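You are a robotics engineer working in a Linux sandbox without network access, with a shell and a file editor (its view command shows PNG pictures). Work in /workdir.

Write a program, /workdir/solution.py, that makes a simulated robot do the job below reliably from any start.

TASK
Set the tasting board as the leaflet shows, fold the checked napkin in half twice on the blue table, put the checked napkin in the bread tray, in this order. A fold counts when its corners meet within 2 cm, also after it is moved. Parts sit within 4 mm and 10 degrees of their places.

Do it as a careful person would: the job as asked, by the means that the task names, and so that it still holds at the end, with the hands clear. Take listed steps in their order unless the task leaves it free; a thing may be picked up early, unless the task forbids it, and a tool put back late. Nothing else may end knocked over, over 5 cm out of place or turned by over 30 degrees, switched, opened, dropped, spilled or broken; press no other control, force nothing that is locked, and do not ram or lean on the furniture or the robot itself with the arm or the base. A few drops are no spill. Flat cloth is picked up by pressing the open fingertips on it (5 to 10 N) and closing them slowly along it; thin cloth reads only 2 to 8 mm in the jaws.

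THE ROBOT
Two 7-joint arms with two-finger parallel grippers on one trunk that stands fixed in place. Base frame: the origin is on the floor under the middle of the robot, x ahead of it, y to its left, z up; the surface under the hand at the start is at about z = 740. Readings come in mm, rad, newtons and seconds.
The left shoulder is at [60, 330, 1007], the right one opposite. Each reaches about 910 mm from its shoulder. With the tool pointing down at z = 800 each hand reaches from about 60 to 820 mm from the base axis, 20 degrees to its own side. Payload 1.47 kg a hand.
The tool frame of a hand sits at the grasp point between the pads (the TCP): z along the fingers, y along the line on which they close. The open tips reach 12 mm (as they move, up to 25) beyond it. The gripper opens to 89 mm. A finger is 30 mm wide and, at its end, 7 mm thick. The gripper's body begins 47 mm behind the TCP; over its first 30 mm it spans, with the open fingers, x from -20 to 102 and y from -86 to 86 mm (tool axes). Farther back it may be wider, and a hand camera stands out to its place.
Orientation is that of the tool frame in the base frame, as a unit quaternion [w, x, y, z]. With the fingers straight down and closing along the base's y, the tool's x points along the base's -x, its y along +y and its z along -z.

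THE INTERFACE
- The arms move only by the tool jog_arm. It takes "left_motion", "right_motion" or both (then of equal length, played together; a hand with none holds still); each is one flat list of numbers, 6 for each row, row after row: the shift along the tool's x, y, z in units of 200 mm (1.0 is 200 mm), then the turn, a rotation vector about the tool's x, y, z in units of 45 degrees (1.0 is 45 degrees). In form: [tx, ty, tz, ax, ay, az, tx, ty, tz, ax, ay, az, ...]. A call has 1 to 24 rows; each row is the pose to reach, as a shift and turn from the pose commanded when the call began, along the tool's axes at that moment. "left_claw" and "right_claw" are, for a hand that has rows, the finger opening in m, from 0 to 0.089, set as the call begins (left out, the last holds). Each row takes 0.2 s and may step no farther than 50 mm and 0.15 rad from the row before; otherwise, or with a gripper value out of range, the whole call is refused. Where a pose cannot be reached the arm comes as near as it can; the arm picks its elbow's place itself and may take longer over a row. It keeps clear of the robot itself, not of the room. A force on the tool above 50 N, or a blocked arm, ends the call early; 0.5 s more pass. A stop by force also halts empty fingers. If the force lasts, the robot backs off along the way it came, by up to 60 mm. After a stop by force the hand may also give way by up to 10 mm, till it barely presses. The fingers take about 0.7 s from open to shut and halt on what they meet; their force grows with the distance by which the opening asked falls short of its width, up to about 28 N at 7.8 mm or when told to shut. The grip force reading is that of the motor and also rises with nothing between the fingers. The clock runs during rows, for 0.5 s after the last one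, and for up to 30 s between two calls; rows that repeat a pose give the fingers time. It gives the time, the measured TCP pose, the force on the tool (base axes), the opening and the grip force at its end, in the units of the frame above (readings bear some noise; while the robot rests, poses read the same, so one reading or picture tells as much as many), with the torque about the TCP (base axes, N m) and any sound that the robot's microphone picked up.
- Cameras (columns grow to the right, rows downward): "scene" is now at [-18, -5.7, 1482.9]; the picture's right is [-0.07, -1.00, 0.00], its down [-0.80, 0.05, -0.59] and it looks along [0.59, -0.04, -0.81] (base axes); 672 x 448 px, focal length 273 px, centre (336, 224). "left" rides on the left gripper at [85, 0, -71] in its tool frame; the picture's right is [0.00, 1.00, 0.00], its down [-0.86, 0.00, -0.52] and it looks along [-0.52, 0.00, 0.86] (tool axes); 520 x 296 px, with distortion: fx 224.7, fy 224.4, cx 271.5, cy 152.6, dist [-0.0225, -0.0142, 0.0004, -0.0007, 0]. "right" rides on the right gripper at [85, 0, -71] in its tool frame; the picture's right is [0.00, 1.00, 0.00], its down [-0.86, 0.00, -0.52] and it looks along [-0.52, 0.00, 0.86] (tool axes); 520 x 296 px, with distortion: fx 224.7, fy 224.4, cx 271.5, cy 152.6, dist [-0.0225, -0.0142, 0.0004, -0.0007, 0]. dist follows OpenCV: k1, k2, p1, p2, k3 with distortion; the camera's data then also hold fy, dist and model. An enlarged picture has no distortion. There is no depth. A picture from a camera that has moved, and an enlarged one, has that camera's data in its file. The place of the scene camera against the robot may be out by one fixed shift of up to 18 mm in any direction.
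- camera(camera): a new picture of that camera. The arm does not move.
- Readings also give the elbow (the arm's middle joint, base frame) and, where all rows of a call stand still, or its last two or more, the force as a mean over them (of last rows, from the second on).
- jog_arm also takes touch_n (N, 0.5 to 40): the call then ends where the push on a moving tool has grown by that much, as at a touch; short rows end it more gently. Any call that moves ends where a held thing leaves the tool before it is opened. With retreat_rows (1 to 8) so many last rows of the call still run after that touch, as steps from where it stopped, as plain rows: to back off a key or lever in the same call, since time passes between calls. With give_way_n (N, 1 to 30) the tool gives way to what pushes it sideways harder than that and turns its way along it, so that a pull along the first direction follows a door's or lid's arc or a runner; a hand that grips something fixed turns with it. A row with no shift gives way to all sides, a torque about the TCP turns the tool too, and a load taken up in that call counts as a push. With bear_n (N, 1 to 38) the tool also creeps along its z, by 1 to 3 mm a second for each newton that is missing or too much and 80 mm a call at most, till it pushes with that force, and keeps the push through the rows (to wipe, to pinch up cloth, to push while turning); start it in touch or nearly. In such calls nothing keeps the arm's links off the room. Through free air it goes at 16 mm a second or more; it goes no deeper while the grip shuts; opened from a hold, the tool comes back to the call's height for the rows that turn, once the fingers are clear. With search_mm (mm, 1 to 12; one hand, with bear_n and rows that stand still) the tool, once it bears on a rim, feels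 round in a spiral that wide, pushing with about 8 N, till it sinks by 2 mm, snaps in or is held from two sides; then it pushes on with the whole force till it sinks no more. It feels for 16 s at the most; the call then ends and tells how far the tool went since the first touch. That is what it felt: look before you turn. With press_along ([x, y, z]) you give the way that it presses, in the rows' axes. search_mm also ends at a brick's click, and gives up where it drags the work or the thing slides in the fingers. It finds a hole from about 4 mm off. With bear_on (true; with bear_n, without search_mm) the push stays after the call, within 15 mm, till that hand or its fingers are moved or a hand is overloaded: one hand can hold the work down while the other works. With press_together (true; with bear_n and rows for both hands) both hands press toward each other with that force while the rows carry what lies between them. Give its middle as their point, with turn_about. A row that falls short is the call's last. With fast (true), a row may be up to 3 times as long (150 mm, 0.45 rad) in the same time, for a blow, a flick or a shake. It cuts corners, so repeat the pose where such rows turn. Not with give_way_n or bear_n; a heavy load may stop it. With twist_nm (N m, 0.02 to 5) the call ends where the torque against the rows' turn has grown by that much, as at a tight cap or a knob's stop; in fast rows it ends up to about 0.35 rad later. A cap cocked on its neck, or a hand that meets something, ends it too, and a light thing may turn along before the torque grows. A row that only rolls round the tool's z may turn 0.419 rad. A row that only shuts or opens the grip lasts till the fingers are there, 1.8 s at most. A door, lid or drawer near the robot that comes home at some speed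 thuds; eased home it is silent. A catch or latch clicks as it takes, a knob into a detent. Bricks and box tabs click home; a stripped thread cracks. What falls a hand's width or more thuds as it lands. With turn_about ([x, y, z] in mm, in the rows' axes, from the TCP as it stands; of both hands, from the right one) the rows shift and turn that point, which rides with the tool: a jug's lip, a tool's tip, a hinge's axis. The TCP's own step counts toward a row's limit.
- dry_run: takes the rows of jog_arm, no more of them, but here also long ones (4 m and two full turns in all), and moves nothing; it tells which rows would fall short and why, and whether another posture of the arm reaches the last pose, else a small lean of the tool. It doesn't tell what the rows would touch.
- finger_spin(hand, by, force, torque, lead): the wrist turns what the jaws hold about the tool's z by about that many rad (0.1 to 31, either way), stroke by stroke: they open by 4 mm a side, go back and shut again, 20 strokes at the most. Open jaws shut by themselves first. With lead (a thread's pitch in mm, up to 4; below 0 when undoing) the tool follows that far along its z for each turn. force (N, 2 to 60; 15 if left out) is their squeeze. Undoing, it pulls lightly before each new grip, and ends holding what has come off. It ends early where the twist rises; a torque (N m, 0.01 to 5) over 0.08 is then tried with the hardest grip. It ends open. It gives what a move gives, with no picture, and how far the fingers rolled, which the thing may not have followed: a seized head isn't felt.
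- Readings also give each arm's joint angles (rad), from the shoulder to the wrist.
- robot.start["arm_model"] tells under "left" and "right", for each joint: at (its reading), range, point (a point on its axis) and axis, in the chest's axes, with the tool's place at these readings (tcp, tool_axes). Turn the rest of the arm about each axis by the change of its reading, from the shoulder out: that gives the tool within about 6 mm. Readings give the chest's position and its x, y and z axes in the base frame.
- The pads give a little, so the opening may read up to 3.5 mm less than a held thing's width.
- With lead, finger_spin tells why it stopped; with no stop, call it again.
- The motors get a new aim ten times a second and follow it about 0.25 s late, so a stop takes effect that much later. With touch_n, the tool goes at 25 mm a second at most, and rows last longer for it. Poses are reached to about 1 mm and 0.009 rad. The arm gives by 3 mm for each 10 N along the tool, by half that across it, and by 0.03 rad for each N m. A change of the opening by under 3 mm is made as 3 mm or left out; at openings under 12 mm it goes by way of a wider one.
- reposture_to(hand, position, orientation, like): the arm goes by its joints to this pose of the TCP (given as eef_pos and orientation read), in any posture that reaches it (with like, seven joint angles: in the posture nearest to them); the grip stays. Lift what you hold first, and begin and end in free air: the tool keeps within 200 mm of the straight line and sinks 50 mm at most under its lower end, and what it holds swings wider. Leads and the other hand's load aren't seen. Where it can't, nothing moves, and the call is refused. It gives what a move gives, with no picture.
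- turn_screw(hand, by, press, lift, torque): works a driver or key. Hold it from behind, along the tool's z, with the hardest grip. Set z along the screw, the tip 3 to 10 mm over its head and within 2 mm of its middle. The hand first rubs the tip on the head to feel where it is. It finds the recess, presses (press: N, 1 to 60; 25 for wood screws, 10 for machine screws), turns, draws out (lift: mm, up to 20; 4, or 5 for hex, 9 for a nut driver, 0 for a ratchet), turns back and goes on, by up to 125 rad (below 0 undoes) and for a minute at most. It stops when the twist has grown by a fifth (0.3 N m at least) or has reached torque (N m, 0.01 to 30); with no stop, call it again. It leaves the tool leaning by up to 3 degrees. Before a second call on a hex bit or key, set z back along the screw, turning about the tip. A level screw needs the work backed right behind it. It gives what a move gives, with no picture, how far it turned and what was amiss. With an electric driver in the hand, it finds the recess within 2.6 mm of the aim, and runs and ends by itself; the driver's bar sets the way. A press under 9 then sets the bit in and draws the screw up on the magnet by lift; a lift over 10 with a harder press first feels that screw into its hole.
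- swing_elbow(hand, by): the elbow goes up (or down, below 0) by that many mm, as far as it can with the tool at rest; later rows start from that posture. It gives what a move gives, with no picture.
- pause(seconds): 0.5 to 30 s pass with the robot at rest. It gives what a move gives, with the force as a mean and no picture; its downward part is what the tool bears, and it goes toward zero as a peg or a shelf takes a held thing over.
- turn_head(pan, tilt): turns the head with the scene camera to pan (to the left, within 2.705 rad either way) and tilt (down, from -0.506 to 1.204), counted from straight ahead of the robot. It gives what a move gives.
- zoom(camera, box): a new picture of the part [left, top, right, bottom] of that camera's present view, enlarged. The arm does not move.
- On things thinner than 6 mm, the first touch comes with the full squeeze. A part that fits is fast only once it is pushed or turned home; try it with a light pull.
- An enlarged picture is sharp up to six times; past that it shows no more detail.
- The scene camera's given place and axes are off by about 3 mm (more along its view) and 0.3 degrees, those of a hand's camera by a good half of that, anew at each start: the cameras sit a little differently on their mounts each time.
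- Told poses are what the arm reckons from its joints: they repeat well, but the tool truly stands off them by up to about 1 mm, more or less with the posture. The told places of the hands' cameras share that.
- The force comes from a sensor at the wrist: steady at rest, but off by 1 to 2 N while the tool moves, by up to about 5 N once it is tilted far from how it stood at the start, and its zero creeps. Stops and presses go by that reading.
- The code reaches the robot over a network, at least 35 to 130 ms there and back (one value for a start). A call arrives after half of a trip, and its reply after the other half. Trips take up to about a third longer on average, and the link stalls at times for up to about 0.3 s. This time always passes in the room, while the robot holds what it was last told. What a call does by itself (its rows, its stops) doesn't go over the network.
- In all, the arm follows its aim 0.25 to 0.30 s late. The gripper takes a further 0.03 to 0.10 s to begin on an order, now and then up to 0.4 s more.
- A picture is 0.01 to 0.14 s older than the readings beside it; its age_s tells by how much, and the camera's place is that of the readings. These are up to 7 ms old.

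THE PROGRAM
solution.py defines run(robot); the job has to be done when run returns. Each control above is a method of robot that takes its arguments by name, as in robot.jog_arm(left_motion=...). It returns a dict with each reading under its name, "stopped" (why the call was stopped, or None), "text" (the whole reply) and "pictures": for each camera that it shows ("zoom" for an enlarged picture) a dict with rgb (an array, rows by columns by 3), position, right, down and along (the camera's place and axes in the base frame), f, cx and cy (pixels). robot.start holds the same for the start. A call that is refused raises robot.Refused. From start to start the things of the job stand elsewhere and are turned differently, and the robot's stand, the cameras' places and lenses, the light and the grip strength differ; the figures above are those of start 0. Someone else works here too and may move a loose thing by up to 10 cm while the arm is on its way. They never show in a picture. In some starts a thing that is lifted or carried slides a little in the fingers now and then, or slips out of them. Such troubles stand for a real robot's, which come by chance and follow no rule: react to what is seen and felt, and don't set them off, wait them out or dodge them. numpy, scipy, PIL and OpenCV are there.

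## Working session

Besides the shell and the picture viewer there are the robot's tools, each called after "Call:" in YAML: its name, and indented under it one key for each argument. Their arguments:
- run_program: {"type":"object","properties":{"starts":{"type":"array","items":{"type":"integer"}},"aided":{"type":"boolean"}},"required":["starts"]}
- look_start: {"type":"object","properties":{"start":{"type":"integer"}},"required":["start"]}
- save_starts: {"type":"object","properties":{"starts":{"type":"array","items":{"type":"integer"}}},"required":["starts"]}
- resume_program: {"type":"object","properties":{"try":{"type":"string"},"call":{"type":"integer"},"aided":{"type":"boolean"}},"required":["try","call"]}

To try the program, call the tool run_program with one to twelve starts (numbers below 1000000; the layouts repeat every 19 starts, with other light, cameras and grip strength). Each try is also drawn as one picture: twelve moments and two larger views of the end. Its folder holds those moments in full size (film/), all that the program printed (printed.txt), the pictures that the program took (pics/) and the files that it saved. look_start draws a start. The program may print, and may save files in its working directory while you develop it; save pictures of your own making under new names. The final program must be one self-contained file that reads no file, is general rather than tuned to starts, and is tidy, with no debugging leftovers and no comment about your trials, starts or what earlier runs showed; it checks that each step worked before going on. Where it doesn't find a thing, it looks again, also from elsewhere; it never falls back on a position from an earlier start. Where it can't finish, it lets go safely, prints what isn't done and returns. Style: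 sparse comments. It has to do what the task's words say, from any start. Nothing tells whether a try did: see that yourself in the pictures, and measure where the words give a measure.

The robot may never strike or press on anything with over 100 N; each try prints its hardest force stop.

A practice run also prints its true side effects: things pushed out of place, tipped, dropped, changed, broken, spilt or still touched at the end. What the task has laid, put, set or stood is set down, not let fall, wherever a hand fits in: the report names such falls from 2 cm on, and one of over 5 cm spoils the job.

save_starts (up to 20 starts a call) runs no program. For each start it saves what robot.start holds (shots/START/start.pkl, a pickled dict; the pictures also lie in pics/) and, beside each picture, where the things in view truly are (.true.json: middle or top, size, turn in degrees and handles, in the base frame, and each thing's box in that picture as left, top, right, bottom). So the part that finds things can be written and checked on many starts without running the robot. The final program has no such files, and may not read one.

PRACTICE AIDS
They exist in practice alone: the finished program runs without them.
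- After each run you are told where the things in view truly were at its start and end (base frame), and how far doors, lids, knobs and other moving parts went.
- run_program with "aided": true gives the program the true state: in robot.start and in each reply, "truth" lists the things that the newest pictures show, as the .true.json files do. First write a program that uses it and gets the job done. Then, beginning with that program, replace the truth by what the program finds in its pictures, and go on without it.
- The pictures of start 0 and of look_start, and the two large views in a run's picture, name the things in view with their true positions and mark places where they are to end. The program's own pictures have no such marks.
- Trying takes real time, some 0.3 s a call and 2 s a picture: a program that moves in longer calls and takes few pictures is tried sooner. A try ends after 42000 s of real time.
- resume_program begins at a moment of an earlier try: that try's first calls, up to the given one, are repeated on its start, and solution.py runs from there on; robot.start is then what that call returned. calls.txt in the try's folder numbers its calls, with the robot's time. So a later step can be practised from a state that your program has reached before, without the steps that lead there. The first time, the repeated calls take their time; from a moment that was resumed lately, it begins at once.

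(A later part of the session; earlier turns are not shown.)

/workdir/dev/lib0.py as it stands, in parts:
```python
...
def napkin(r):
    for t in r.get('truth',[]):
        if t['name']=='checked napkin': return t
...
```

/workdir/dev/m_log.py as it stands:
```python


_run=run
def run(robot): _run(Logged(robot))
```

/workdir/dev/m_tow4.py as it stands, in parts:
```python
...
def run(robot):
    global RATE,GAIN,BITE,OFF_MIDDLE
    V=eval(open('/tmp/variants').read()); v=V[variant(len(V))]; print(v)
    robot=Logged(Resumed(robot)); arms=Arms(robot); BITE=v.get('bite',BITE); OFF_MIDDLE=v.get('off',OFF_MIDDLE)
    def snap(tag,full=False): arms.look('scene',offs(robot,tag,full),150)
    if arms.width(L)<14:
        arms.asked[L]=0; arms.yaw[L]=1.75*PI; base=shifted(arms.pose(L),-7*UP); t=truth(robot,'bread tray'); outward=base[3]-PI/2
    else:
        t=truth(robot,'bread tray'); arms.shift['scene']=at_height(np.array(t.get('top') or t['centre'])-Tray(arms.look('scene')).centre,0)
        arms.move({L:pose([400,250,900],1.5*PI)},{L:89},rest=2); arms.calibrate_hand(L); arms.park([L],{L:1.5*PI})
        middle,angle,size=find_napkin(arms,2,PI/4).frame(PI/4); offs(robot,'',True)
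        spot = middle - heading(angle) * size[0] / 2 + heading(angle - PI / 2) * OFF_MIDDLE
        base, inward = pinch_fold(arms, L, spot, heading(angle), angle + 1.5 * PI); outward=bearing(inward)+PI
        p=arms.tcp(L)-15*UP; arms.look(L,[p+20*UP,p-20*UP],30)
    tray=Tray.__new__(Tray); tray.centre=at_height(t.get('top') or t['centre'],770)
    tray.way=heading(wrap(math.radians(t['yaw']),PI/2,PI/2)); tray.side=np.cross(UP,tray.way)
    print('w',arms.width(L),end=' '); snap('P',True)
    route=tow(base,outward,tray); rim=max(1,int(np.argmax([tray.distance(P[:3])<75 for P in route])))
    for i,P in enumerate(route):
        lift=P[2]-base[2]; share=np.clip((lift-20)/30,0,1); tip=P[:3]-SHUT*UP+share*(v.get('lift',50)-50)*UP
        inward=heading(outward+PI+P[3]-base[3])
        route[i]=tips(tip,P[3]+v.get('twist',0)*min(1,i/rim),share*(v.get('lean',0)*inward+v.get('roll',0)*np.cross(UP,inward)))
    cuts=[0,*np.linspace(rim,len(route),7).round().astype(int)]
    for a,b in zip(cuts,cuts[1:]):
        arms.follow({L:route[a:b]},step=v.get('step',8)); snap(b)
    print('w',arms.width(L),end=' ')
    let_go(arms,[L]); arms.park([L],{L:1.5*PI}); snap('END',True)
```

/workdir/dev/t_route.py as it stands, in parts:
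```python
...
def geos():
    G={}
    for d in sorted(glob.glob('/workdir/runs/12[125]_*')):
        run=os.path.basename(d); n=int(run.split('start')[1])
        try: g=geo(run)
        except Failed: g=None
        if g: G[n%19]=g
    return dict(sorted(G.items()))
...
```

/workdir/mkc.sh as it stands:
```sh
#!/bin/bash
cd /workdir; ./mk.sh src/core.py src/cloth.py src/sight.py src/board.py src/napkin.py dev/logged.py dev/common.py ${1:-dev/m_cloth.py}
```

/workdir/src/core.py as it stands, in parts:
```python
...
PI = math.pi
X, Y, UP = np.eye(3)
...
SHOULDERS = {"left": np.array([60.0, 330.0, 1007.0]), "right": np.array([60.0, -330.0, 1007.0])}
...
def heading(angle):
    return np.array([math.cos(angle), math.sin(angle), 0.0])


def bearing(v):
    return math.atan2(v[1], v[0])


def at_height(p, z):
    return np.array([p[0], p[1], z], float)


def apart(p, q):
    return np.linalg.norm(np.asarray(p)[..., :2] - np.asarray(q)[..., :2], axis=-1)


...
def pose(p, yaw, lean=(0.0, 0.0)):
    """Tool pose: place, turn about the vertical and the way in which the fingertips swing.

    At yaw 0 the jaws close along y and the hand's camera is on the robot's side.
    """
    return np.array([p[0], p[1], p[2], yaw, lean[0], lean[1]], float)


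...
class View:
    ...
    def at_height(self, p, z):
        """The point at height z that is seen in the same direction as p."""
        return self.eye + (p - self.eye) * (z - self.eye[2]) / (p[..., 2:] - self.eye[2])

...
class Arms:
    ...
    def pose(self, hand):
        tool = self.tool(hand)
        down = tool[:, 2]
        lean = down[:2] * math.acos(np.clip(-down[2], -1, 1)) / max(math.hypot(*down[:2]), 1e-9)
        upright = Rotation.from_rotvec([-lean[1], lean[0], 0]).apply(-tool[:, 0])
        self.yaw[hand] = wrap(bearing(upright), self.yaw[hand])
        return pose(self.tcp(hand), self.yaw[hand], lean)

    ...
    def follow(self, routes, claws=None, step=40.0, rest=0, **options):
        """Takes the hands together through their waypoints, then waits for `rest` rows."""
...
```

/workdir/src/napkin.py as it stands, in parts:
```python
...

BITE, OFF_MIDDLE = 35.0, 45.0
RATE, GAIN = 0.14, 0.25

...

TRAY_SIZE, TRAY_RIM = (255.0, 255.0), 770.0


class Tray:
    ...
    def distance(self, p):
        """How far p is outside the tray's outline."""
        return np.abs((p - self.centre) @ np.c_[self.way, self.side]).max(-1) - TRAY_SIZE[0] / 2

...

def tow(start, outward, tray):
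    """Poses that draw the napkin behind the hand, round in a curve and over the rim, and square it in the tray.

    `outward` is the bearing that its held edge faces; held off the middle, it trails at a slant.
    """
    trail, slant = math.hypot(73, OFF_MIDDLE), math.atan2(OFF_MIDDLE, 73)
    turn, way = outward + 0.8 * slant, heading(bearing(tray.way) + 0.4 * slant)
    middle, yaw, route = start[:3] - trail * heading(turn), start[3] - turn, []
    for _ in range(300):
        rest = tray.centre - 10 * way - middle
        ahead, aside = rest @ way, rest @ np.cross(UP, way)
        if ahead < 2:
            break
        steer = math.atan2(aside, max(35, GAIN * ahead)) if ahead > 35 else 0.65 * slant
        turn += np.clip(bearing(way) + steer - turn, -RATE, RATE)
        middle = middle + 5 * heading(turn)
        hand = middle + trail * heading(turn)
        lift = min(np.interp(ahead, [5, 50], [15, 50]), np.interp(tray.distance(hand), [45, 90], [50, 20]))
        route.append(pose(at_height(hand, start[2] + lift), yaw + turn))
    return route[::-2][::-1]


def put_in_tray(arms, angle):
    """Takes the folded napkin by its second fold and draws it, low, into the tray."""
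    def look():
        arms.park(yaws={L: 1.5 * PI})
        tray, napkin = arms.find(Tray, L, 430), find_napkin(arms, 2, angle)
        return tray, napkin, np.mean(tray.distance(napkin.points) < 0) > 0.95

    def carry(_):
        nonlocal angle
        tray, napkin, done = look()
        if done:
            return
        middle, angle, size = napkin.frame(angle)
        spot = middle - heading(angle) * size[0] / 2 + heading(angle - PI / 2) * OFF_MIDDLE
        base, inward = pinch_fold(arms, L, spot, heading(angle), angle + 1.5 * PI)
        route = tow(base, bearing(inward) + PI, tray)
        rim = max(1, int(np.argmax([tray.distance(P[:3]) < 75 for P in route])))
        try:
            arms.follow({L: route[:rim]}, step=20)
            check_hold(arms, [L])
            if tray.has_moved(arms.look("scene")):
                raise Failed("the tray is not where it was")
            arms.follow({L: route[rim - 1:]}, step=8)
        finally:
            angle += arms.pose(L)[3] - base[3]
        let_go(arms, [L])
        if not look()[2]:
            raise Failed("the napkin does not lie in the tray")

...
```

```bash
cd /workdir && python3 - <<'E'
s=open('src/napkin.py').read()
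a=s.index("def tow("); b=s.index("def put_in_tray(")
s=s[:a]+'''def tow(start, outward, tray):
    """Poses that draw the napkin behind the hand, round in a curve and over the rim, and square it in the tray.

    `outward` is the bearing that its held edge faces. Held off the middle, it trails at a slant, which the
    hand keeps too, or else it would fan the layers out.
    """
    turn, way = outward + SLANT, heading(bearing(tray.way) + 0.22)
    middle, yaw, route = start[:3] - TRAIL * heading(turn), start[3] - turn, []
    for _ in range(300):
        rest = tray.centre - 8 * tray.way - 16 * tray.side - middle
        ahead, aside = rest @ way, rest @ np.cross(UP, way)
        if ahead < 2:
            break
        steer = math.atan2(aside, max(35, 0.35 * ahead)) if ahead > 35 else 0.36
        turn += np.clip(bearing(way) + steer - turn, -0.18, 0.08)
        middle = middle + 5 * heading(turn)
        hand = middle + TRAIL * heading(turn)
        lift = min(np.interp(ahead, [5, 50], [15, LIFT]), np.interp(tray.distance(hand), [45, 90], [LIFT, 20]))
        route.append(pose(at_height(hand, start[2] + lift), yaw + turn))
    return route[::-2][::-1]


'''+s[b:]
s=s.replace("RATE, GAIN = 0.14, 0.25","TRAIL, SLANT, LIFT = 86.0, 0.95, 45.0").replace("arms.follow({L: route[:rim]}, step=20)","arms.follow({L: route[:rim]}, step=8)")
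open('src/napkin.py','w').write(s)
s=open('dev/m_tow4.py').read()
s=s.replace("global RATE,GAIN,","global SLANT,LIFT,").replace("BITE=v.get(","SLANT=v.get('slant',SLANT); LIFT=v.get('LIFT',LIFT); BITE=v.get(").replace("(lift-20)/30","(lift-20)/(LIFT-20)").replace("len(route),7)","len(route),v.get('cuts',3))")
open('dev/m_tow4.py','w').write(s)
E
rm -f /tmp/variant_*; echo "[{}]" > /tmp/variants; ./mkc.sh dev/m_tow4.py; grep -n "repost park<look<carry" runs/122_start125/log.txt runs/125_start1{37,40}/log.txt
```

```text
runs/122_start125/log.txt:457:457 repost park<look<carry<put_in_tray
runs/125_start137/log.txt:378:378 repost park<look<carry<put_in_tray
runs/125_start137/log.txt:408:408 repost park<look<carry<put_in_tray
runs/125_start140/log.txt:335:335 repost park<look<carry<put_in_tray
runs/125_start140/log.txt:366:366 repost park<look<carry<put_in_tray
```

Call:
resume_program:
  try: "125_start144"
  call: 362
  aided: true

```text
start 144: the program ran to its end; ended at 527 s after 25 calls; force stops 0; side effects: none; picture: runs/140_start144/film.png
truly, at the start (base frame, mm): beer tasting board middle [638.0, -420.0, 751.0], turned -88.0 degrees; tasting glass middle [423.0, -342.0, 784.0], turned 39.0 degrees; wheat beer card middle [320.0, -458.0, 770.0], turned -90.0 degrees; tasting glass middle [270.0, -293.0, 784.0], turned 65.0 degrees; pale beer card middle [320.0, -326.0, 770.0], turned -90.0 degrees; tasting glass middle [250.0, -419.0, 784.0], turned -108.0 degrees; amber beer card middle [320.0, -524.0, 770.0], turned -90.0 degrees; tasting glass middle [407.0, -505.0, 784.0], turned 98.0 degrees; hoppy beer card middle [320.0, -392.0, 770.0], turned -90.0 degrees; checked napkin middle [496.0, -57.0, 740.0], its own corners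 [[314.0, 133.0, 741.0], [309.0, -230.0, 741.0], [669.0, -241.0, 741.0], [673.0, 122.0, 741.0]], 100% lying open; blue table top [595.0, -80.0, 740.0], turned -90.0 degrees; bread tray top [525.0, 330.0, 745.0], turned -78.0 degrees; bread tray middle [525.0, 330.0, 755.0], turned -78.0 degrees
truly, at the end (base frame, mm): beer tasting board middle [638.0, -420.0, 751.0], turned -88.0 degrees; tasting glass middle [650.0, -310.0, 793.0], turned 39.0 degrees; wheat beer card middle [592.0, -313.0, 774.0], turned -88.0 degrees; tasting glass middle [652.0, -382.0, 793.0], turned 25.0 degrees; pale beer card middle [595.0, -386.0, 774.0], turned -88.0 degrees; tasting glass middle [655.0, -454.0, 793.0], turned -108.0 degrees; amber beer card middle [600.0, -458.0, 774.0], turned -88.0 degrees; tasting glass middle [657.0, -526.0, 793.0], turned 97.0 degrees; hoppy beer card middle [600.0, -529.0, 774.0], turned -88.0 degrees; checked napkin middle [513.0, 322.0, 749.0], its own corners [[592.0, 221.0, 747.0], [587.0, 223.0, 748.0], [595.0, 239.0, 750.0], [593.0, 232.0, 746.0]], 26% lying open; blue table top [595.0, -80.0, 740.0], turned -90.0 degrees; bread tray top [525.0, 330.0, 745.0], turned -78.0 degrees; domed lid middle [480.0, 785.0, 748.0], turned -90.0 degrees; domed lid middle [570.0, 785.0, 748.0], turned -90.0 degrees; bread tray middle [525.0, 330.0, 755.0], turned -78.0 degrees
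{}
w 6.8 [13,8,12][-3,-9,-6]=13 4 -1 -6 w 2.8 [9,-7,11][5,-1,0]=18
```

Call:
resume_program:
  try: "125_start147"
  call: 359
  aided: true

```text
start 147: the program ran to its end; ended at 583 s after 52 calls; force stops 0; side effects: none; picture: runs/141_start147/film.png
truly, at the start (base frame, mm): beer tasting board middle [657.0, -221.0, 751.0], turned -80.0 degrees; tasting glass middle [494.0, -111.0, 784.0], turned 54.0 degrees; wheat beer card middle [370.0, -258.0, 770.0], turned -90.0 degrees; tasting glass middle [312.0, -174.0, 784.0], turned -94.0 degrees; pale beer card middle [370.0, -125.0, 770.0], turned -90.0 degrees; tasting glass middle [333.0, -453.0, 784.0], turned 179.0 degrees; amber beer card middle [370.0, -324.0, 770.0], turned -90.0 degrees; tasting glass middle [489.0, -415.0, 784.0], turned -59.0 degrees; hoppy beer card middle [370.0, -192.0, 770.0], turned -90.0 degrees; checked napkin middle [507.0, 146.0, 740.0], its own corners [[312.0, 323.0, 741.0], [333.0, -39.0, 741.0], [693.0, -25.0, 741.0], [671.0, 338.0, 741.0]], 100% lying open; blue table top [645.0, 120.0, 740.0], turned -90.0 degrees; bread tray top [541.0, 522.0, 745.0], turned -97.0 degrees; bread tray middle [541.0, 522.0, 755.0], turned -97.0 degrees
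truly, at the end (base frame, mm): beer tasting board middle [657.0, -221.0, 751.0], turned -80.0 degrees; tasting glass middle [654.0, -111.0, 793.0], turned 54.0 degrees; wheat beer card middle [596.0, -122.0, 774.0], turned -80.0 degrees; tasting glass middle [667.0, -181.0, 793.0], turned -144.0 degrees; pale beer card middle [610.0, -193.0, 774.0], turned -80.0 degrees; tasting glass middle [680.0, -255.0, 793.0], turned 178.0 degrees; amber beer card middle [622.0, -263.0, 774.0], turned -80.0 degrees; tasting glass middle [693.0, -323.0, 793.0], turned -59.0 degrees; hoppy beer card middle [636.0, -334.0, 774.0], turned -80.0 degrees; checked napkin middle [531.0, 512.0, 749.0], its own corners [[579.0, 397.0, 747.0], [576.0, 396.0, 748.0], [584.0, 402.0, 749.0], [581.0, 408.0, 746.0]], 26% lying open; blue table top [645.0, 120.0, 740.0], turned -90.0 degrees; bread tray top [541.0, 522.0, 745.0], turned -97.0 degrees; bread tray middle [541.0, 522.0, 755.0], turned -97.0 degrees
{}
[15,12,10][-1,-9,-6]=16 w 10.5 [15,12,10][-1,-9,-5]=15 9 8 5 w 2.4 [13,5,11][0,-5,-2]=13
```

Call:
resume_program:
  try: "114_start121"
  call: 325
  aided: true

```text
start 121: the program ran to its end; ended at 517 s after 53 calls; force stops 0; side effects: none; picture: runs/142_start121/film.png
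truly, at the start (base frame, mm): beer tasting board middle [686.0, -250.0, 751.0], turned -87.0 degrees; tasting glass middle [541.0, -137.0, 784.0], turned 119.0 degrees; wheat beer card middle [370.0, -308.0, 770.0], turned -90.0 degrees; tasting glass middle [467.0, -220.0, 784.0], turned 8.0 degrees; pale beer card middle [370.0, -175.0, 770.0], turned -90.0 degrees; tasting glass middle [556.0, -398.0, 784.0], turned 128.0 degrees; amber beer card middle [370.0, -374.0, 770.0], turned -90.0 degrees; tasting glass middle [412.0, -475.0, 784.0], turned 50.0 degrees; hoppy beer card middle [370.0, -242.0, 770.0], turned -90.0 degrees; checked napkin middle [555.0, 101.0, 740.0], its own corners [[361.0, 279.0, 741.0], [380.0, -83.0, 741.0], [740.0, -71.0, 741.0], [720.0, 292.0, 741.0]], 100% lying open; blue table top [645.0, 70.0, 740.0], turned -90.0 degrees; bread tray top [496.0, 450.0, 745.0], turned -105.0 degrees; bread tray middle [496.0, 450.0, 755.0], turned -105.0 degrees
truly, at the end (base frame, mm): beer tasting board middle [687.0, -249.0, 751.0], turned -87.0 degrees; tasting glass middle [698.0, -140.0, 793.0], turned 118.0 degrees; wheat beer card middle [642.0, -143.0, 774.0], turned -87.0 degrees; tasting glass middle [702.0, -212.0, 793.0], turned 7.0 degrees; pale beer card middle [645.0, -215.0, 774.0], turned -87.0 degrees; tasting glass middle [710.0, -356.0, 793.0], turned 131.0 degrees; amber beer card middle [649.0, -287.0, 774.0], turned -87.0 degrees; tasting glass middle [706.0, -284.0, 793.0], turned 49.0 degrees; hoppy beer card middle [653.0, -359.0, 774.0], turned -87.0 degrees; checked napkin middle [482.0, 446.0, 748.0], its own corners [[501.0, 323.0, 756.0], [498.0, 326.0, 755.0], [503.0, 329.0, 755.0], [505.0, 330.0, 746.0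]], 27% lying open; blue table top [645.0, 70.0, 740.0], turned -90.0 degrees; bread tray top [496.0, 450.0, 745.0], turned -105.0 degrees; bread tray middle [496.0, 450.0, 755.0], turned -105.0 degrees
{}
[11,9,10][-2,-5,-5]=12 w 2.7 [11,7,11][-1,-3,-6]=12 7 5 3 w 2.7 [7,2,8][3,1,-1]=13
```

```bash
cd /workdir && python3 - <<'E'
s=open('src/napkin.py').read()
s=s.replace("TRAIL, SLANT, LIFT = 86.0, 0.95, 45.0\n","").replace("BITE, OFF_MIDDLE = 35.0, 45.0\n","BITE = 35.0\n")
s=s.replace("TRAY_SIZE, TRAY_RIM = (255.0, 255.0), 770.0\n","TRAY_SIZE, TRAY_RIM = (255.0, 255.0), 770.0\nOFF_MIDDLE, TRAIL, SLANT, LIFT = 45.0, 86.0, 1.05, 45.0\n")
s=s.replace("tray.centre - 8 * tray.way - 16 * tray.side","tray.centre + 6 * tray.way - 26 * tray.side").replace("if ahead > 35 else 0.36","if ahead > 45 else 0.45")
open('src/napkin.py','w').write(s)
E
grep -n "\bLIFT\b\|\bTRAIL\b\|\bSLANT\b" src/board.py src/sight.py src/core.py; python3 dev/t_route.py; python3 - <<'E'
import cv2; i=cv2.imread('/workdir/pics/m.png'); cv2.imwrite('/workdir/pics/m.png',cv2.resize(i,None,fx=.6,fy=.6,interpolation=cv2.INTER_AREA))
import sys; sys.path.insert(0,'/workdir/dev')
from t_route import *
print([round(max(apart(P,SHOULDERS[L]) for P in tow(b,1.25*PI,t))) for b,t in geos().values()], min(P[3] for b,t in geos().values() for P in tow(b,1.25*PI,t)))
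E
./mkf.sh dev/logged.py dev/m_log.py
```

```text
[617, 555, 609, 624, 630, 617, 626, 618, 592, 609, 616, 628, 606, 584, 617, 629, 614, 653] 0.9977871437821382
```

View /workdir/pics/m.png

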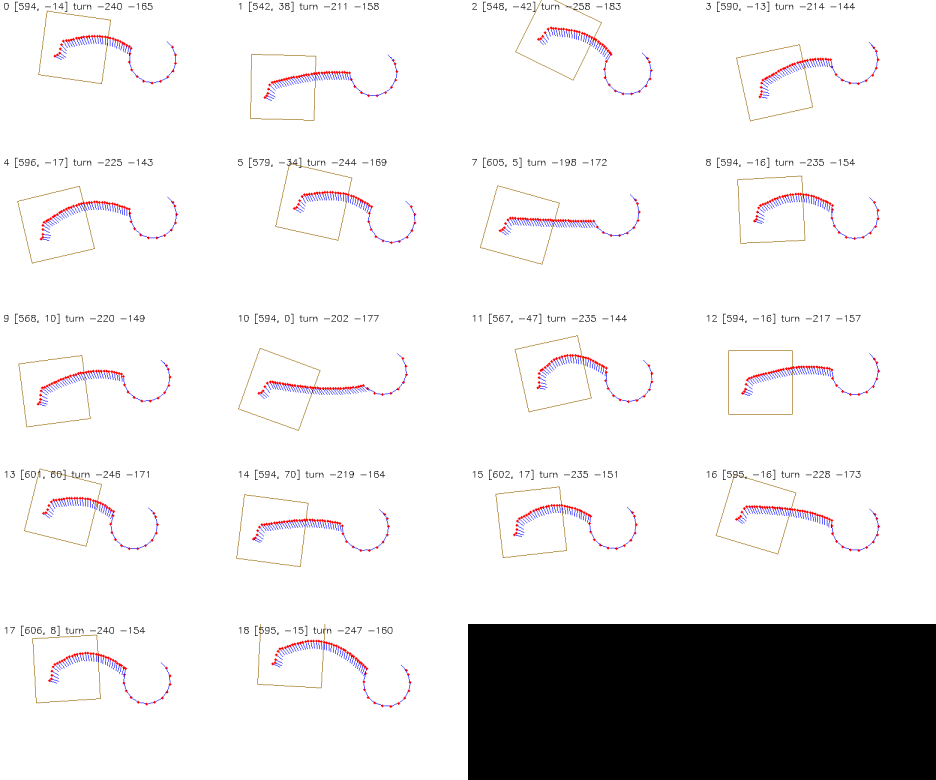

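Call:
run_program:
  starts: [139,146,144,147,148,149,150,151,152,153,154,158]

```text
start 139: the program ran to its end; ended at 575 s after 407 calls; force stops 0; side effects: none; picture: runs/143_start139/film.png
truly, at the start (base frame, mm): beer tasting board middle [534.0, -564.0, 751.0], turned -7.0 degrees; tasting glass middle [562.0, -429.0, 784.0], turned 4.0 degrees; wheat beer card middle [320.0, -458.0, 770.0], turned -90.0 degrees; tasting glass middle [243.0, -266.0, 784.0], turned -96.0 degrees; pale beer card middle [320.0, -326.0, 770.0], turned -90.0 degrees; tasting glass middle [271.0, -533.0, 784.0], turned 89.0 degrees; amber beer card middle [320.0, -524.0, 770.0], turned -90.0 degrees; tasting glass middle [387.0, -284.0, 784.0], turned -137.0 degrees; hoppy beer card middle [320.0, -392.0, 770.0], turned -90.0 degrees; checked napkin middle [438.0, -51.0, 740.0], its own corners [[256.0, 139.0, 741.0], [251.0, -223.0, 741.0], [611.0, -235.0, 741.0], [616.0, 128.0, 741.0]], 100% lying open; blue table top [595.0, -80.0, 740.0], turned -90.0 degrees; bread tray top [493.0, 343.0, 745.0], turned -83.0 degrees
truly, at the end (base frame, mm): beer tasting board middle [534.0, -565.0, 751.0], turned -7.0 degrees; tasting glass middle [573.0, -554.0, 793.0], turned 5.0 degrees; wheat beer card middle [423.0, -593.0, 774.0], turned -7.0 degrees; tasting glass middle [644.0, -564.0, 793.0], turned -95.0 degrees; pale beer card middle [493.0, -601.0, 774.0], turned -8.0 degrees; tasting glass middle [430.0, -536.0, 793.0], turned 89.0 degrees; amber beer card middle [565.0, -611.0, 774.0], turned -7.0 degrees; tasting glass middle [499.0, -545.0, 793.0], turned -137.0 degrees; hoppy beer card middle [636.0, -620.0, 774.0], turned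 -7.0 degrees; checked napkin middle [486.0, 345.0, 749.0], its own corners [[567.0, 247.0, 747.0], [562.0, 249.0, 747.0], [562.0, 255.0, 752.0], [579.0, 264.0, 746.0]], 27% lying open; blue table top [595.0, -80.0, 740.0], turned -90.0 degrees; bread tray top [493.0, 343.0, 745.0], turned -83.0 degrees; domed lid middle [480.0, 785.0, 748.0], turned -90.0 degrees; strawberry tiramisu cup middle [480.0, 875.0, 770.0], turned -50.0 degrees; bread tray middle [493.0, 343.0, 755.0], turned -83.0 degrees; domed lid middle [570.0, 785.0, 748.0], turned -90.0 degrees

start 146: the program ran to its end; ended at 801 s after 539 calls; force stops 0; side effects: none; picture: runs/143_start146/film.png
truly, at the start (base frame, mm): beer tasting board middle [720.0, -357.0, 751.0], turned 90.0 degrees; tasting glass middle [601.0, -241.0, 784.0], turned 94.0 degrees; wheat beer card middle [420.0, -308.0, 770.0], turned -90.0 degrees; tasting glass middle [556.0, -419.0, 784.0], turned 150.0 degrees; pale beer card middle [420.0, -175.0, 770.0], turned -90.0 degrees; tasting glass middle [369.0, -139.0, 784.0], turned 109.0 degrees; amber beer card middle [420.0, -374.0, 770.0], turned -90.0 degrees; tasting glass middle [541.0, -335.0, 784.0], turned 166.0 degrees; hoppy beer card middle [420.0, -242.0, 770.0], turned -90.0 degrees; checked napkin middle [585.0, 50.0, 740.0], its own corners [[402.0, 240.0, 741.0], [399.0, -123.0, 741.0], [759.0, -133.0, 741.0], [762.0, 230.0, 741.0]], 100% lying open; blue table top [695.0, 70.0, 740.0], turned -90.0 degrees; bread tray top [612.0, 435.0, 745.0], turned -103.0 degrees; bread tray middle [612.0, 435.0, 755.0], turned -103.0 degrees
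truly, at the end (base frame, mm): beer tasting board middle [722.0, -357.0, 751.0], turned 90.0 degrees; tasting glass middle [705.0, -248.0, 793.0], turned 100.0 degrees; wheat beer card middle [764.0, -464.0, 774.0], turned 90.0 degrees; tasting glass middle [705.0, -393.0, 793.0], turned 151.0 degrees; pale beer card middle [764.0, -394.0, 774.0], turned -90.0 degrees; tasting glass middle [705.0, -465.0, 793.0], turned 70.0 degrees; amber beer card middle [761.0, -321.0, 774.0], turned 90.0 degrees; tasting glass middle [704.0, -320.0, 793.0], turned 166.0 degrees; hoppy beer card middle [763.0, -248.0, 774.0], turned 90.0 degrees; checked napkin middle [606.0, 440.0, 748.0], its own corners [[657.0, 326.0, 746.0], [630.0, 321.0, 747.0], [646.0, 328.0, 754.0], [677.0, 339.0, 746.0]], 28% lying open; blue table top [695.0, 70.0, 740.0], turned -90.0 degrees; bread tray top [612.0, 435.0, 745.0], turned -103.0 degrees; bread tray middle [612.0, 435.0, 755.0], turned -103.0 degrees
an arm was stopped: stopped in row 17 (right hand): the held thing left the tool; the commanded pose is now the measured one; trying again
the card is not in the hand; trying again
the napkin is not in sight; trying again

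start 144: the program ran to its end; ended at 521 s after 375 calls; force stops 0; side effects: none; picture: runs/143_start144/film.png
truly, at the start (base frame, mm): beer tasting board middle [638.0, -420.0, 751.0], turned -88.0 degrees; tasting glass middle [423.0, -342.0, 784.0], turned 39.0 degrees; wheat beer card middle [320.0, -458.0, 770.0], turned -90.0 degrees; tasting glass middle [270.0, -293.0, 784.0], turned 65.0 degrees; pale beer card middle [320.0, -326.0, 770.0], turned -90.0 degrees; tasting glass middle [250.0, -419.0, 784.0], turned -108.0 degrees; amber beer card middle [320.0, -524.0, 770.0], turned -90.0 degrees; tasting glass middle [407.0, -505.0, 784.0], turned 98.0 degrees; hoppy beer card middle [320.0, -392.0, 770.0], turned -90.0 degrees; checked napkin middle [496.0, -57.0, 740.0], its own corners [[314.0, 133.0, 741.0], [309.0, -230.0, 741.0], [669.0, -241.0, 741.0], [673.0, 122.0, 741.0]], 100% lying open; blue table top [595.0, -80.0, 740.0], turned -90.0 degrees; bread tray top [525.0, 330.0, 745.0], turned -78.0 degrees; bread tray middle [525.0, 330.0, 755.0], turned -78.0 degrees
truly, at the end (base frame, mm): beer tasting board middle [638.0, -420.0, 751.0], turned -88.0 degrees; tasting glass middle [650.0, -310.0, 793.0], turned 39.0 degrees; wheat beer card middle [592.0, -314.0, 774.0], turned -88.0 degrees; tasting glass middle [653.0, -382.0, 793.0], turned 25.0 degrees; pale beer card middle [595.0, -385.0, 774.0], turned -88.0 degrees; tasting glass middle [656.0, -454.0, 793.0], turned -108.0 degrees; amber beer card middle [598.0, -457.0, 774.0], turned -88.0 degrees; tasting glass middle [659.0, -527.0, 793.0], turned 97.0 degrees; hoppy beer card middle [601.0, -530.0, 774.0], turned -88.0 degrees; checked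 napkin middle [520.0, 320.0, 749.0], its own corners [[617.0, 237.0, 746.0], [611.0, 233.0, 748.0], [610.0, 245.0, 751.0], [616.0, 252.0, 746.0]], 27% lying open; blue table top [595.0, -80.0, 740.0], turned -90.0 degrees; bread tray top [525.0, 330.0, 745.0], turned -78.0 degrees; domed lid middle [480.0, 785.0, 748.0], turned -90.0 degrees; domed lid middle [570.0, 785.0, 748.0], turned -90.0 degrees; bread tray middle [525.0, 330.0, 755.0], turned -78.0 degrees

start 147: the program ran to its end; ended at 557 s after 373 calls; force stops 0; side effects: none; picture: runs/143_start147/film.png
truly, at the start (base frame, mm): beer tasting board middle [657.0, -221.0, 751.0], turned -80.0 degrees; tasting glass middle [494.0, -111.0, 784.0], turned 54.0 degrees; wheat beer card middle [370.0, -258.0, 770.0], turned -90.0 degrees; tasting glass middle [312.0, -174.0, 784.0], turned -94.0 degrees; pale beer card middle [370.0, -125.0, 770.0], turned -90.0 degrees; tasting glass middle [333.0, -453.0, 784.0], turned 179.0 degrees; amber beer card middle [370.0, -324.0, 770.0], turned -90.0 degrees; tasting glass middle [489.0, -415.0, 784.0], turned -59.0 degrees; hoppy beer card middle [370.0, -192.0, 770.0], turned -90.0 degrees; checked napkin middle [507.0, 146.0, 740.0], its own corners [[312.0, 323.0, 741.0], [333.0, -39.0, 741.0], [693.0, -25.0, 741.0], [671.0, 338.0, 741.0]], 100% lying open; blue table top [645.0, 120.0, 740.0], turned -90.0 degrees; bread tray top [541.0, 522.0, 745.0], turned -97.0 degrees; bread tray middle [541.0, 522.0, 755.0], turned -97.0 degrees
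truly, at the end (base frame, mm): beer tasting board middle [658.0, -221.0, 751.0], turned -80.0 degrees; tasting glass middle [655.0, -111.0, 793.0], turned 54.0 degrees; wheat beer card middle [597.0, -122.0, 774.0], turned -80.0 degrees; tasting glass middle [667.0, -182.0, 793.0], turned -145.0 degrees; pale beer card middle [610.0, -193.0, 774.0], turned -80.0 degrees; tasting glass middle [681.0, -252.0, 793.0], turned 179.0 degrees; amber beer card middle [623.0, -264.0, 774.0], turned -80.0 degrees; tasting glass middle [694.0, -324.0, 793.0], turned -58.0 degrees; hoppy beer card middle [636.0, -334.0, 774.0], turned -80.0 degrees; checked napkin middle [528.0, 525.0, 748.0], its own corners [[570.0, 405.0, 747.0], [560.0, 407.0, 748.0], [565.0, 413.0, 752.0], [575.0, 416.0, 746.0]], 27% lying open; blue table top [645.0, 120.0, 740.0], turned -90.0 degrees; bread tray top [541.0, 522.0, 745.0], turned -97.0 degrees; bread tray middle [541.0, 522.0, 755.0], turned -97.0 degrees

start 148: the program ran to its end; ended at 582 s after 412 calls; force stops 0; side effects: none; picture: runs/143_start148/film.png
truly, at the start (base frame, mm): beer tasting board middle [661.0, -245.0, 751.0], turned -96.0 degrees; tasting glass middle [476.0, -230.0, 784.0], turned 130.0 degrees; wheat beer card middle [370.0, -308.0, 770.0], turned -90.0 degrees; tasting glass middle [460.0, -464.0, 784.0], turned -94.0 degrees; pale beer card middle [370.0, -175.0, 770.0], turned -90.0 degrees; tasting glass middle [503.0, -381.0, 784.0], turned -138.0 degrees; amber beer card middle [370.0, -374.0, 770.0], turned -90.0 degrees; tasting glass middle [366.0, -462.0, 784.0], turned 103.0 degrees; hoppy beer card middle [370.0, -242.0, 770.0], turned -90.0 degrees;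 checked napkin middle [537.0, 73.0, 741.0], its own corners [[364.0, 270.0, 741.0], [344.0, -92.0, 741.0], [698.0, -112.0, 770.0], [723.0, 243.0, 741.0]], 100% lying open; blue table top [645.0, 70.0, 740.0], turned -90.0 degrees; bread tray top [574.0, 426.0, 745.0], turned -84.0 degrees
truly, at the end (base frame, mm): beer tasting board middle [662.0, -245.0, 751.0], turned -96.0 degrees; tasting glass middle [674.0, -282.0, 793.0], turned 130.0 degrees; wheat beer card middle [631.0, -133.0, 774.0], turned -96.0 degrees; tasting glass middle [682.0, -211.0, 793.0], turned -93.0 degrees; pale beer card middle [624.0, -204.0, 774.0], turned -96.0 degrees; tasting glass middle [668.0, -354.0, 793.0], turned -138.0 degrees; amber beer card middle [616.0, -276.0, 774.0], turned -96.0 degrees; tasting glass middle [689.0, -138.0, 793.0], turned 103.0 degrees; hoppy beer card middle [609.0, -348.0, 774.0], turned -96.0 degrees; checked napkin middle [568.0, 426.0, 750.0], its own corners [[637.0, 323.0, 747.0], [632.0, 322.0, 747.0], [635.0, 327.0, 751.0], [639.0, 333.0, 746.0]], 26% lying open; blue table top [645.0, 70.0, 740.0], turned -90.0 degrees; bread tray top [574.0, 426.0, 745.0], turned -84.0 degrees; bread tray middle [574.0, 426.0, 755.0], turned -84.0 degrees
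the board is not where it was; trying again

start 149: the program ran to its end; ended at 508 s after 377 calls; force stops 0; side effects: none; picture: runs/143_start149/film.png
truly, at the start (base frame, mm): beer tasting board middle [588.0, -336.0, 751.0], turned -88.0 degrees; tasting glass middle [470.0, -224.0, 784.0], turned -151.0 degrees; wheat beer card middle [370.0, -358.0, 770.0], turned -90.0 degrees; tasting glass middle [288.0, -329.0, 784.0], turned 54.0 degrees; pale beer card middle [370.0, -226.0, 770.0], turned -90.0 degrees; tasting glass middle [470.0, -486.0, 784.0], turned 116.0 degrees; amber beer card middle [370.0, -424.0, 770.0], turned -90.0 degrees; tasting glass middle [382.0, -516.0, 784.0], turned 156.0 degrees; hoppy beer card middle [370.0, -292.0, 770.0], turned -90.0 degrees; checked napkin middle [517.0, 52.0, 740.0], its own corners [[343.0, 249.0, 741.0], [323.0, -113.0, 741.0], [682.0, -139.0, 741.0], [702.0, 224.0, 741.0]], 100% lying open; blue table top [645.0, 20.0, 740.0], turned -90.0 degrees; bread tray top [602.0, 439.0, 745.0], turned -107.0 degrees
truly, at the end (base frame, mm): beer tasting board middle [588.0, -336.0, 751.0], turned -88.0 degrees; tasting glass middle [600.0, -226.0, 793.0], turned -151.0 degrees; wheat beer card middle [543.0, -228.0, 774.0], turned -88.0 degrees; tasting glass middle [603.0, -298.0, 793.0], turned 51.0 degrees; pale beer card middle [545.0, -301.0, 774.0], turned -88.0 degrees; tasting glass middle [608.0, -443.0, 793.0], turned 116.0 degrees; amber beer card middle [547.0, -373.0, 774.0], turned -88.0 degrees; tasting glass middle [606.0, -370.0, 793.0], turned 156.0 degrees; hoppy beer card middle [550.0, -444.0, 774.0], turned -88.0 degrees; checked napkin middle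 [591.0, 445.0, 749.0], its own corners [[611.0, 320.0, 746.0], [605.0, 325.0, 747.0], [613.0, 329.0, 752.0], [628.0, 328.0, 746.0]], 27% lying open; blue table top [645.0, 20.0, 740.0], turned -90.0 degrees; bread tray top [602.0, 439.0, 745.0], turned -107.0 degrees; bread tray middle [602.0, 439.0, 755.0], turned -107.0 degrees; domed lid middle [530.0, 885.0, 748.0], turned -90.0 degrees

start 150: the program ran to its end; ended at 594 s after 393 calls; force stops 0; side effects: none; picture: runs/143_start150/film.png
truly, at the start (base frame, mm): beer tasting board middle [696.0, -337.0, 751.0], turned 71.0 degrees; tasting glass middle [493.0, -179.0, 784.0], turned -18.0 degrees; wheat beer card middle [420.0, -358.0, 770.0], turned -90.0 degrees; tasting glass middle [534.0, -323.0, 784.0], turned -154.0 degrees; pale beer card middle [420.0, -226.0, 770.0], turned -90.0 degrees; tasting glass middle [473.0, -524.0, 784.0], turned 129.0 degrees; amber beer card middle [420.0, -424.0, 770.0], turned -90.0 degrees; tasting glass middle [352.0, -210.0, 784.0], turned -144.0 degrees; hoppy beer card middle [420.0, -292.0, 770.0], turned -90.0 degrees; checked napkin middle [563.0, 62.0, 740.0], its own corners [[379.0, 250.0, 741.0], [378.0, -112.0, 741.0], [738.0, -120.0, 741.0], [739.0, 243.0, 741.0]], 100% lying open; blue table top [695.0, 20.0, 740.0], turned -90.0 degrees; bread tray top [592.0, 406.0, 745.0], turned -87.0 degrees
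truly, at the end (base frame, mm): beer tasting board middle [696.0, -337.0, 751.0], turned 71.0 degrees; tasting glass middle [718.0, -229.0, 793.0], turned -18.0 degrees; wheat beer card middle [700.0, -454.0, 774.0], turned 71.0 degrees; tasting glass middle [669.0, -365.0, 793.0], turned -154.0 degrees; pale beer card middle [724.0, -385.0, 774.0], turned 71.0 degrees; tasting glass middle [646.0, -433.0, 793.0], turned 129.0 degrees; amber beer card middle [748.0, -317.0, 774.0], turned 71.0 degrees; tasting glass middle [694.0, -297.0, 793.0], turned -144.0 degrees; hoppy beer card middle [770.0, -249.0, 774.0], turned 71.0 degrees; checked napkin middle [574.0, 407.0, 750.0], its own corners [[644.0, 300.0, 747.0], [629.0, 299.0, 747.0], [634.0, 306.0, 755.0], [653.0, 313.0, 746.0]], 27% lying open; blue table top [695.0, 20.0, 740.0], turned -90.0 degrees; bread tray top [592.0, 406.0, 745.0], turned -87.0 degrees; bread tray middle [592.0, 406.0, 755.0], turned -87.0 degrees

start 151: the program ran to its end; ended at 535 s after 381 calls; force stops 0; side effects: none; picture: runs/143_start151/film.png
truly, at the start (base frame, mm): beer tasting board middle [626.0, -311.0, 751.0], turned -85.0 degrees; tasting glass middle [494.0, -225.0, 784.0], turned 0.0 degrees; wheat beer card middle [370.0, -358.0, 770.0], turned -90.0 degrees; tasting glass middle [292.0, -270.0, 784.0], turned 32.0 degrees; pale beer card middle [370.0, -225.0, 770.0], turned -90.0 degrees; tasting glass middle [502.0, -345.0, 784.0], turned 157.0 degrees; amber beer card middle [370.0, -424.0, 770.0], turned -90.0 degrees; tasting glass middle [429.0, -526.0, 784.0], turned 22.0 degrees; hoppy beer card middle [370.0, -292.0, 770.0], turned -90.0 degrees; checked napkin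 middle [563.0, 48.0, 741.0], its own corners [[376.0, 233.0, 741.0], [381.0, -130.0, 741.0], [733.0, -127.0, 760.0], [735.0, 232.0, 741.0]], 100% lying open; blue table top [645.0, 20.0, 740.0], turned -90.0 degrees; bread tray top [642.0, 448.0, 745.0], turned -93.0 degrees
truly, at the end (base frame, mm): beer tasting board middle [626.0, -311.0, 751.0], turned -85.0 degrees; tasting glass middle [633.0, -201.0, 793.0], turned 0.0 degrees; wheat beer card middle [575.0, -207.0, 774.0], turned -85.0 degrees; tasting glass middle [640.0, -274.0, 793.0], turned 31.0 degrees; pale beer card middle [581.0, -278.0, 774.0], turned -85.0 degrees; tasting glass middle [645.0, -346.0, 793.0], turned 157.0 degrees; amber beer card middle [588.0, -351.0, 774.0], turned -85.0 degrees; tasting glass middle [652.0, -416.0, 793.0], turned 22.0 degrees; hoppy beer card middle [594.0, -422.0, 774.0], turned -85.0 degrees; checked napkin middle [622.0, 455.0, 750.0], its own corners [[674.0, 338.0, 747.0], [668.0, 341.0, 748.0], [670.0, 348.0, 754.0], [677.0, 350.0, 746.0]], 26% lying open; blue table top [645.0, 20.0, 740.0], turned -90.0 degrees; bread tray top [642.0, 448.0, 745.0], turned -93.0 degrees; domed lid middle [530.0, 885.0, 748.0], turned -90.0 degrees

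start 152: the program ran to its end; ended at 519 s after 373 calls; force stops 0; side effects: none; picture: runs/143_start152/film.png
truly, at the start (base frame, mm): beer tasting board middle [652.0, -415.0, 751.0], turned -76.0 degrees; tasting glass middle [509.0, -237.0, 784.0], turned 14.0 degrees; wheat beer card middle [370.0, -408.0, 770.0], turned -90.0 degrees; tasting glass middle [485.0, -345.0, 784.0], turned -122.0 degrees; pale beer card middle [370.0, -276.0, 770.0], turned -90.0 degrees; tasting glass middle [328.0, -417.0, 784.0], turned -3.0 degrees; amber beer card middle [370.0, -474.0, 770.0], turned -90.0 degrees; tasting glass middle [508.0, -478.0, 784.0], turned 24.0 degrees; hoppy beer card middle [370.0, -342.0, 770.0], turned -90.0 degrees; checked napkin middle [516.0, 5.0, 740.0], its own corners [[325.0, 186.0, 741.0], [338.0, -176.0, 741.0], [698.0, -171.0, 741.0], [685.0, 193.0, 741.0]], 100% lying open; blue table top [645.0, -30.0, 740.0], turned -90.0 degrees; bread tray top [602.0, 366.0, 745.0], turned -98.0 degrees
truly, at the end (base frame, mm): beer tasting board middle [652.0, -415.0, 751.0], turned -76.0 degrees; tasting glass middle [643.0, -305.0, 793.0], turned 14.0 degrees; wheat beer card middle [586.0, -320.0, 774.0], turned -76.0 degrees; tasting glass middle [660.0, -376.0, 793.0], turned -122.0 degrees; pale beer card middle [603.0, -390.0, 774.0], turned -76.0 degrees; tasting glass middle [694.0, -516.0, 793.0], turned 97.0 degrees; amber beer card middle [619.0, -460.0, 774.0], turned -76.0 degrees; tasting glass middle [677.0, -446.0, 793.0], turned 23.0 degrees; hoppy beer card middle [637.0, -529.0, 774.0], turned -76.0 degrees; checked napkin middle [593.0, 368.0, 750.0], its own corners [[632.0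, 248.0, 747.0], [624.0, 251.0, 748.0], [630.0, 256.0, 752.0], [636.0, 257.0, 746.0]], 26% lying open; blue table top [645.0, -30.0, 740.0], turned -90.0 degrees; bread tray top [602.0, 366.0, 745.0], turned -98.0 degrees; domed lid middle [530.0, 835.0, 748.0], turned -90.0 degrees

start 153: the program ran to its end; ended at 503 s after 368 calls; force stops 0; side effects: none; picture: runs/143_start153/film.png
truly, at the start (base frame, mm): beer tasting board middle [581.0, -243.0, 751.0], turned -89.0 degrees; tasting glass middle [434.0, -136.0, 784.0], turned -58.0 degrees; wheat beer card middle [270.0, -308.0, 770.0], turned -90.0 degrees; tasting glass middle [343.0, -161.0, 784.0], turned 49.0 degrees; pale beer card middle [270.0, -176.0, 770.0], turned -90.0 degrees; tasting glass middle [436.0, -263.0, 784.0], turned 97.0 degrees; amber beer card middle [270.0, -374.0, 770.0], turned -90.0 degrees; tasting glass middle [471.0, -399.0, 784.0], turned -46.0 degrees; hoppy beer card middle [270.0, -242.0, 770.0], turned -90.0 degrees; checked napkin middle [396.0, 107.0, 740.0], its own corners [[216.0, 299.0, 741.0], [207.0, -63.0, 741.0], [567.0, -79.0, 741.0], [576.0, 284.0, 741.0]], 100% lying open; blue table top [545.0, 70.0, 740.0], turned -90.0 degrees; bread tray top [434.0, 472.0, 745.0], turned -92.0 degrees; leaflet middle [784.0, -199.0, 873.0], turned -92.0 degrees
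truly, at the end (base frame, mm): beer tasting board middle [581.0, -243.0, 751.0], turned -89.0 degrees; tasting glass middle [594.0, -134.0, 793.0], turned -58.0 degrees; wheat beer card middle [536.0, -135.0, 774.0], turned -89.0 degrees; tasting glass middle [596.0, -206.0, 793.0], turned 47.0 degrees; pale beer card middle [538.0, -208.0, 774.0], turned -89.0 degrees; tasting glass middle [598.0, -278.0, 793.0], turned 97.0 degrees; amber beer card middle [540.0, -279.0, 774.0], turned -89.0 degrees; tasting glass middle [600.0, -350.0, 793.0], turned -47.0 degrees; hoppy beer card middle [541.0, -352.0, 774.0], turned -89.0 degrees; checked napkin middle [421.0, 476.0, 748.0], its own corners [[477.0, 361.0, 747.0], [471.0, 364.0, 748.0], [474.0, 373.0, 755.0], [481.0, 373.0, 746.0]], 27% lying open; blue table top [545.0, 70.0, 740.0], turned -90.0 degrees; bread tray top [434.0, 472.0, 745.0], turned -92.0 degrees; bread tray middle [434.0, 472.0, 755.0], turned -92.0 degrees

start 154: the program ran to its end; ended at 610 s after 434 calls; force stops 0; side effects: none; picture: runs/143_start154/film.png
truly, at the start (base frame, mm): beer tasting board middle [658.0, -467.0, 751.0], turned -83.0 degrees; tasting glass middle [503.0, -349.0, 784.0], turned -160.0 degrees; wheat beer card middle [370.0, -458.0, 770.0], turned -90.0 degrees; tasting glass middle [437.0, -478.0, 784.0], turned 7.0 degrees; pale beer card middle [370.0, -325.0, 770.0], turned -90.0 degrees; tasting glass middle [297.0, -544.0, 784.0], turned 68.0 degrees; amber beer card middle [370.0, -524.0, 770.0], turned -90.0 degrees; tasting glass middle [490.0, -584.0, 784.0], turned -143.0 degrees; hoppy beer card middle [370.0, -392.0, 770.0], turned -90.0 degrees; checked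 napkin middle [557.0, -44.0, 740.0], its own corners [[376.0, 147.0, 741.0], [369.0, -215.0, 741.0], [729.0, -229.0, 741.0], [735.0, 134.0, 742.0]], 100% lying open; blue table top [645.0, -80.0, 740.0], turned -90.0 degrees; bread tray top [636.0, 301.0, 745.0], turned -116.0 degrees; bread tray middle [636.0, 301.0, 755.0], turned -116.0 degrees; leaflet middle [850.0, -415.0, 873.0], turned -89.0 degrees
truly, at the end (base frame, mm): beer tasting board middle [659.0, -467.0, 751.0], turned -83.0 degrees; tasting glass middle [663.0, -358.0, 793.0], turned -160.0 degrees; wheat beer card middle [605.0, -365.0, 774.0], turned -83.0 degrees; tasting glass middle [672.0, -430.0, 793.0], turned 8.0 degrees; pale beer card middle [613.0, -436.0, 774.0], turned -83.0 degrees; tasting glass middle [680.0, -501.0, 793.0], turned 67.0 degrees; amber beer card middle [621.0, -508.0, 774.0], turned -83.0 degrees; tasting glass middle [689.0, -573.0, 793.0], turned -125.0 degrees; hoppy beer card middle [630.0, -579.0, 774.0], turned -83.0 degrees; checked napkin middle [627.0, 308.0, 748.0], its own corners [[641.0, 180.0, 746.0], [632.0, 186.0, 747.0], [634.0, 193.0, 754.0], [664.0, 188.0, 746.0]], 28% lying open; blue table top [645.0, -80.0, 740.0], turned -90.0 degrees; bread tray top [636.0, 301.0, 745.0], turned -116.0 degrees; domed lid middle [530.0, 785.0, 748.0], turned -90.0 degrees; strawberry tiramisu cup middle [530.0, 875.0, 770.0], turned -50.0 degrees
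an arm was stopped: stopped in row 4 (right hand): the held thing left the tool; the commanded pose is now the measured one; trying again

start 158: the program ran to its end; ended at 625 s after 418 calls; force stops 0; side effects: none; picture: runs/143_start158/film.png
truly, at the start (base frame, mm): beer tasting board middle [534.0, -565.0, 751.0], turned -7.0 degrees; tasting glass middle [562.0, -429.0, 784.0], turned 4.0 degrees; wheat beer card middle [320.0, -458.0, 770.0], turned -90.0 degrees; tasting glass middle [243.0, -266.0, 784.0], turned -96.0 degrees; pale beer card middle [320.0, -326.0, 770.0], turned -90.0 degrees; tasting glass middle [271.0, -534.0, 784.0], turned 89.0 degrees; amber beer card middle [320.0, -524.0, 770.0], turned -90.0 degrees; tasting glass middle [387.0, -284.0, 784.0], turned -137.0 degrees; hoppy beer card middle [320.0, -392.0, 770.0], turned -90.0 degrees; checked napkin middle [438.0, -51.0, 740.0], its own corners [[256.0, 139.0, 741.0], [251.0, -224.0, 741.0], [611.0, -235.0, 741.0], [616.0, 128.0, 741.0]], 100% lying open; blue table top [595.0, -80.0, 740.0], turned -90.0 degrees; bread tray top [493.0, 343.0, 745.0], turned -83.0 degrees
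truly, at the end (base frame, mm): beer tasting board middle [534.0, -564.0, 751.0], turned -7.0 degrees; tasting glass middle [572.0, -553.0, 793.0], turned 8.0 degrees; wheat beer card middle [422.0, -592.0, 774.0], turned -7.0 degrees; tasting glass middle [645.0, -562.0, 793.0], turned -95.0 degrees; pale beer card middle [493.0, -602.0, 774.0], turned -7.0 degrees; tasting glass middle [429.0, -533.0, 793.0], turned 88.0 degrees; amber beer card middle [565.0, -611.0, 774.0], turned -7.0 degrees; tasting glass middle [501.0, -543.0, 793.0], turned -142.0 degrees; hoppy beer card middle [635.0, -620.0, 774.0], turned -7.0 degrees; checked napkin middle [480.0, 342.0, 749.0], its own corners [[549.0, 235.0, 746.0], [543.0, 238.0, 747.0], [548.0, 246.0, 750.0], [560.0, 248.0, 746.0]], 26% lying open; blue table top [595.0, -80.0, 740.0], turned -90.0 degrees; bread tray top [493.0, 343.0, 745.0], turned -83.0 degrees; domed lid middle [480.0, 785.0, 748.0], turned -90.0 degrees; bread tray middle [493.0, 343.0, 755.0], turned -83.0 degrees; domed lid middle [570.0, 785.0, 748.0], turned -90.0 degrees
an arm was stopped: stopped in row 6 (right hand): the held thing left the tool; the commanded pose is now the measured one; trying again
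```

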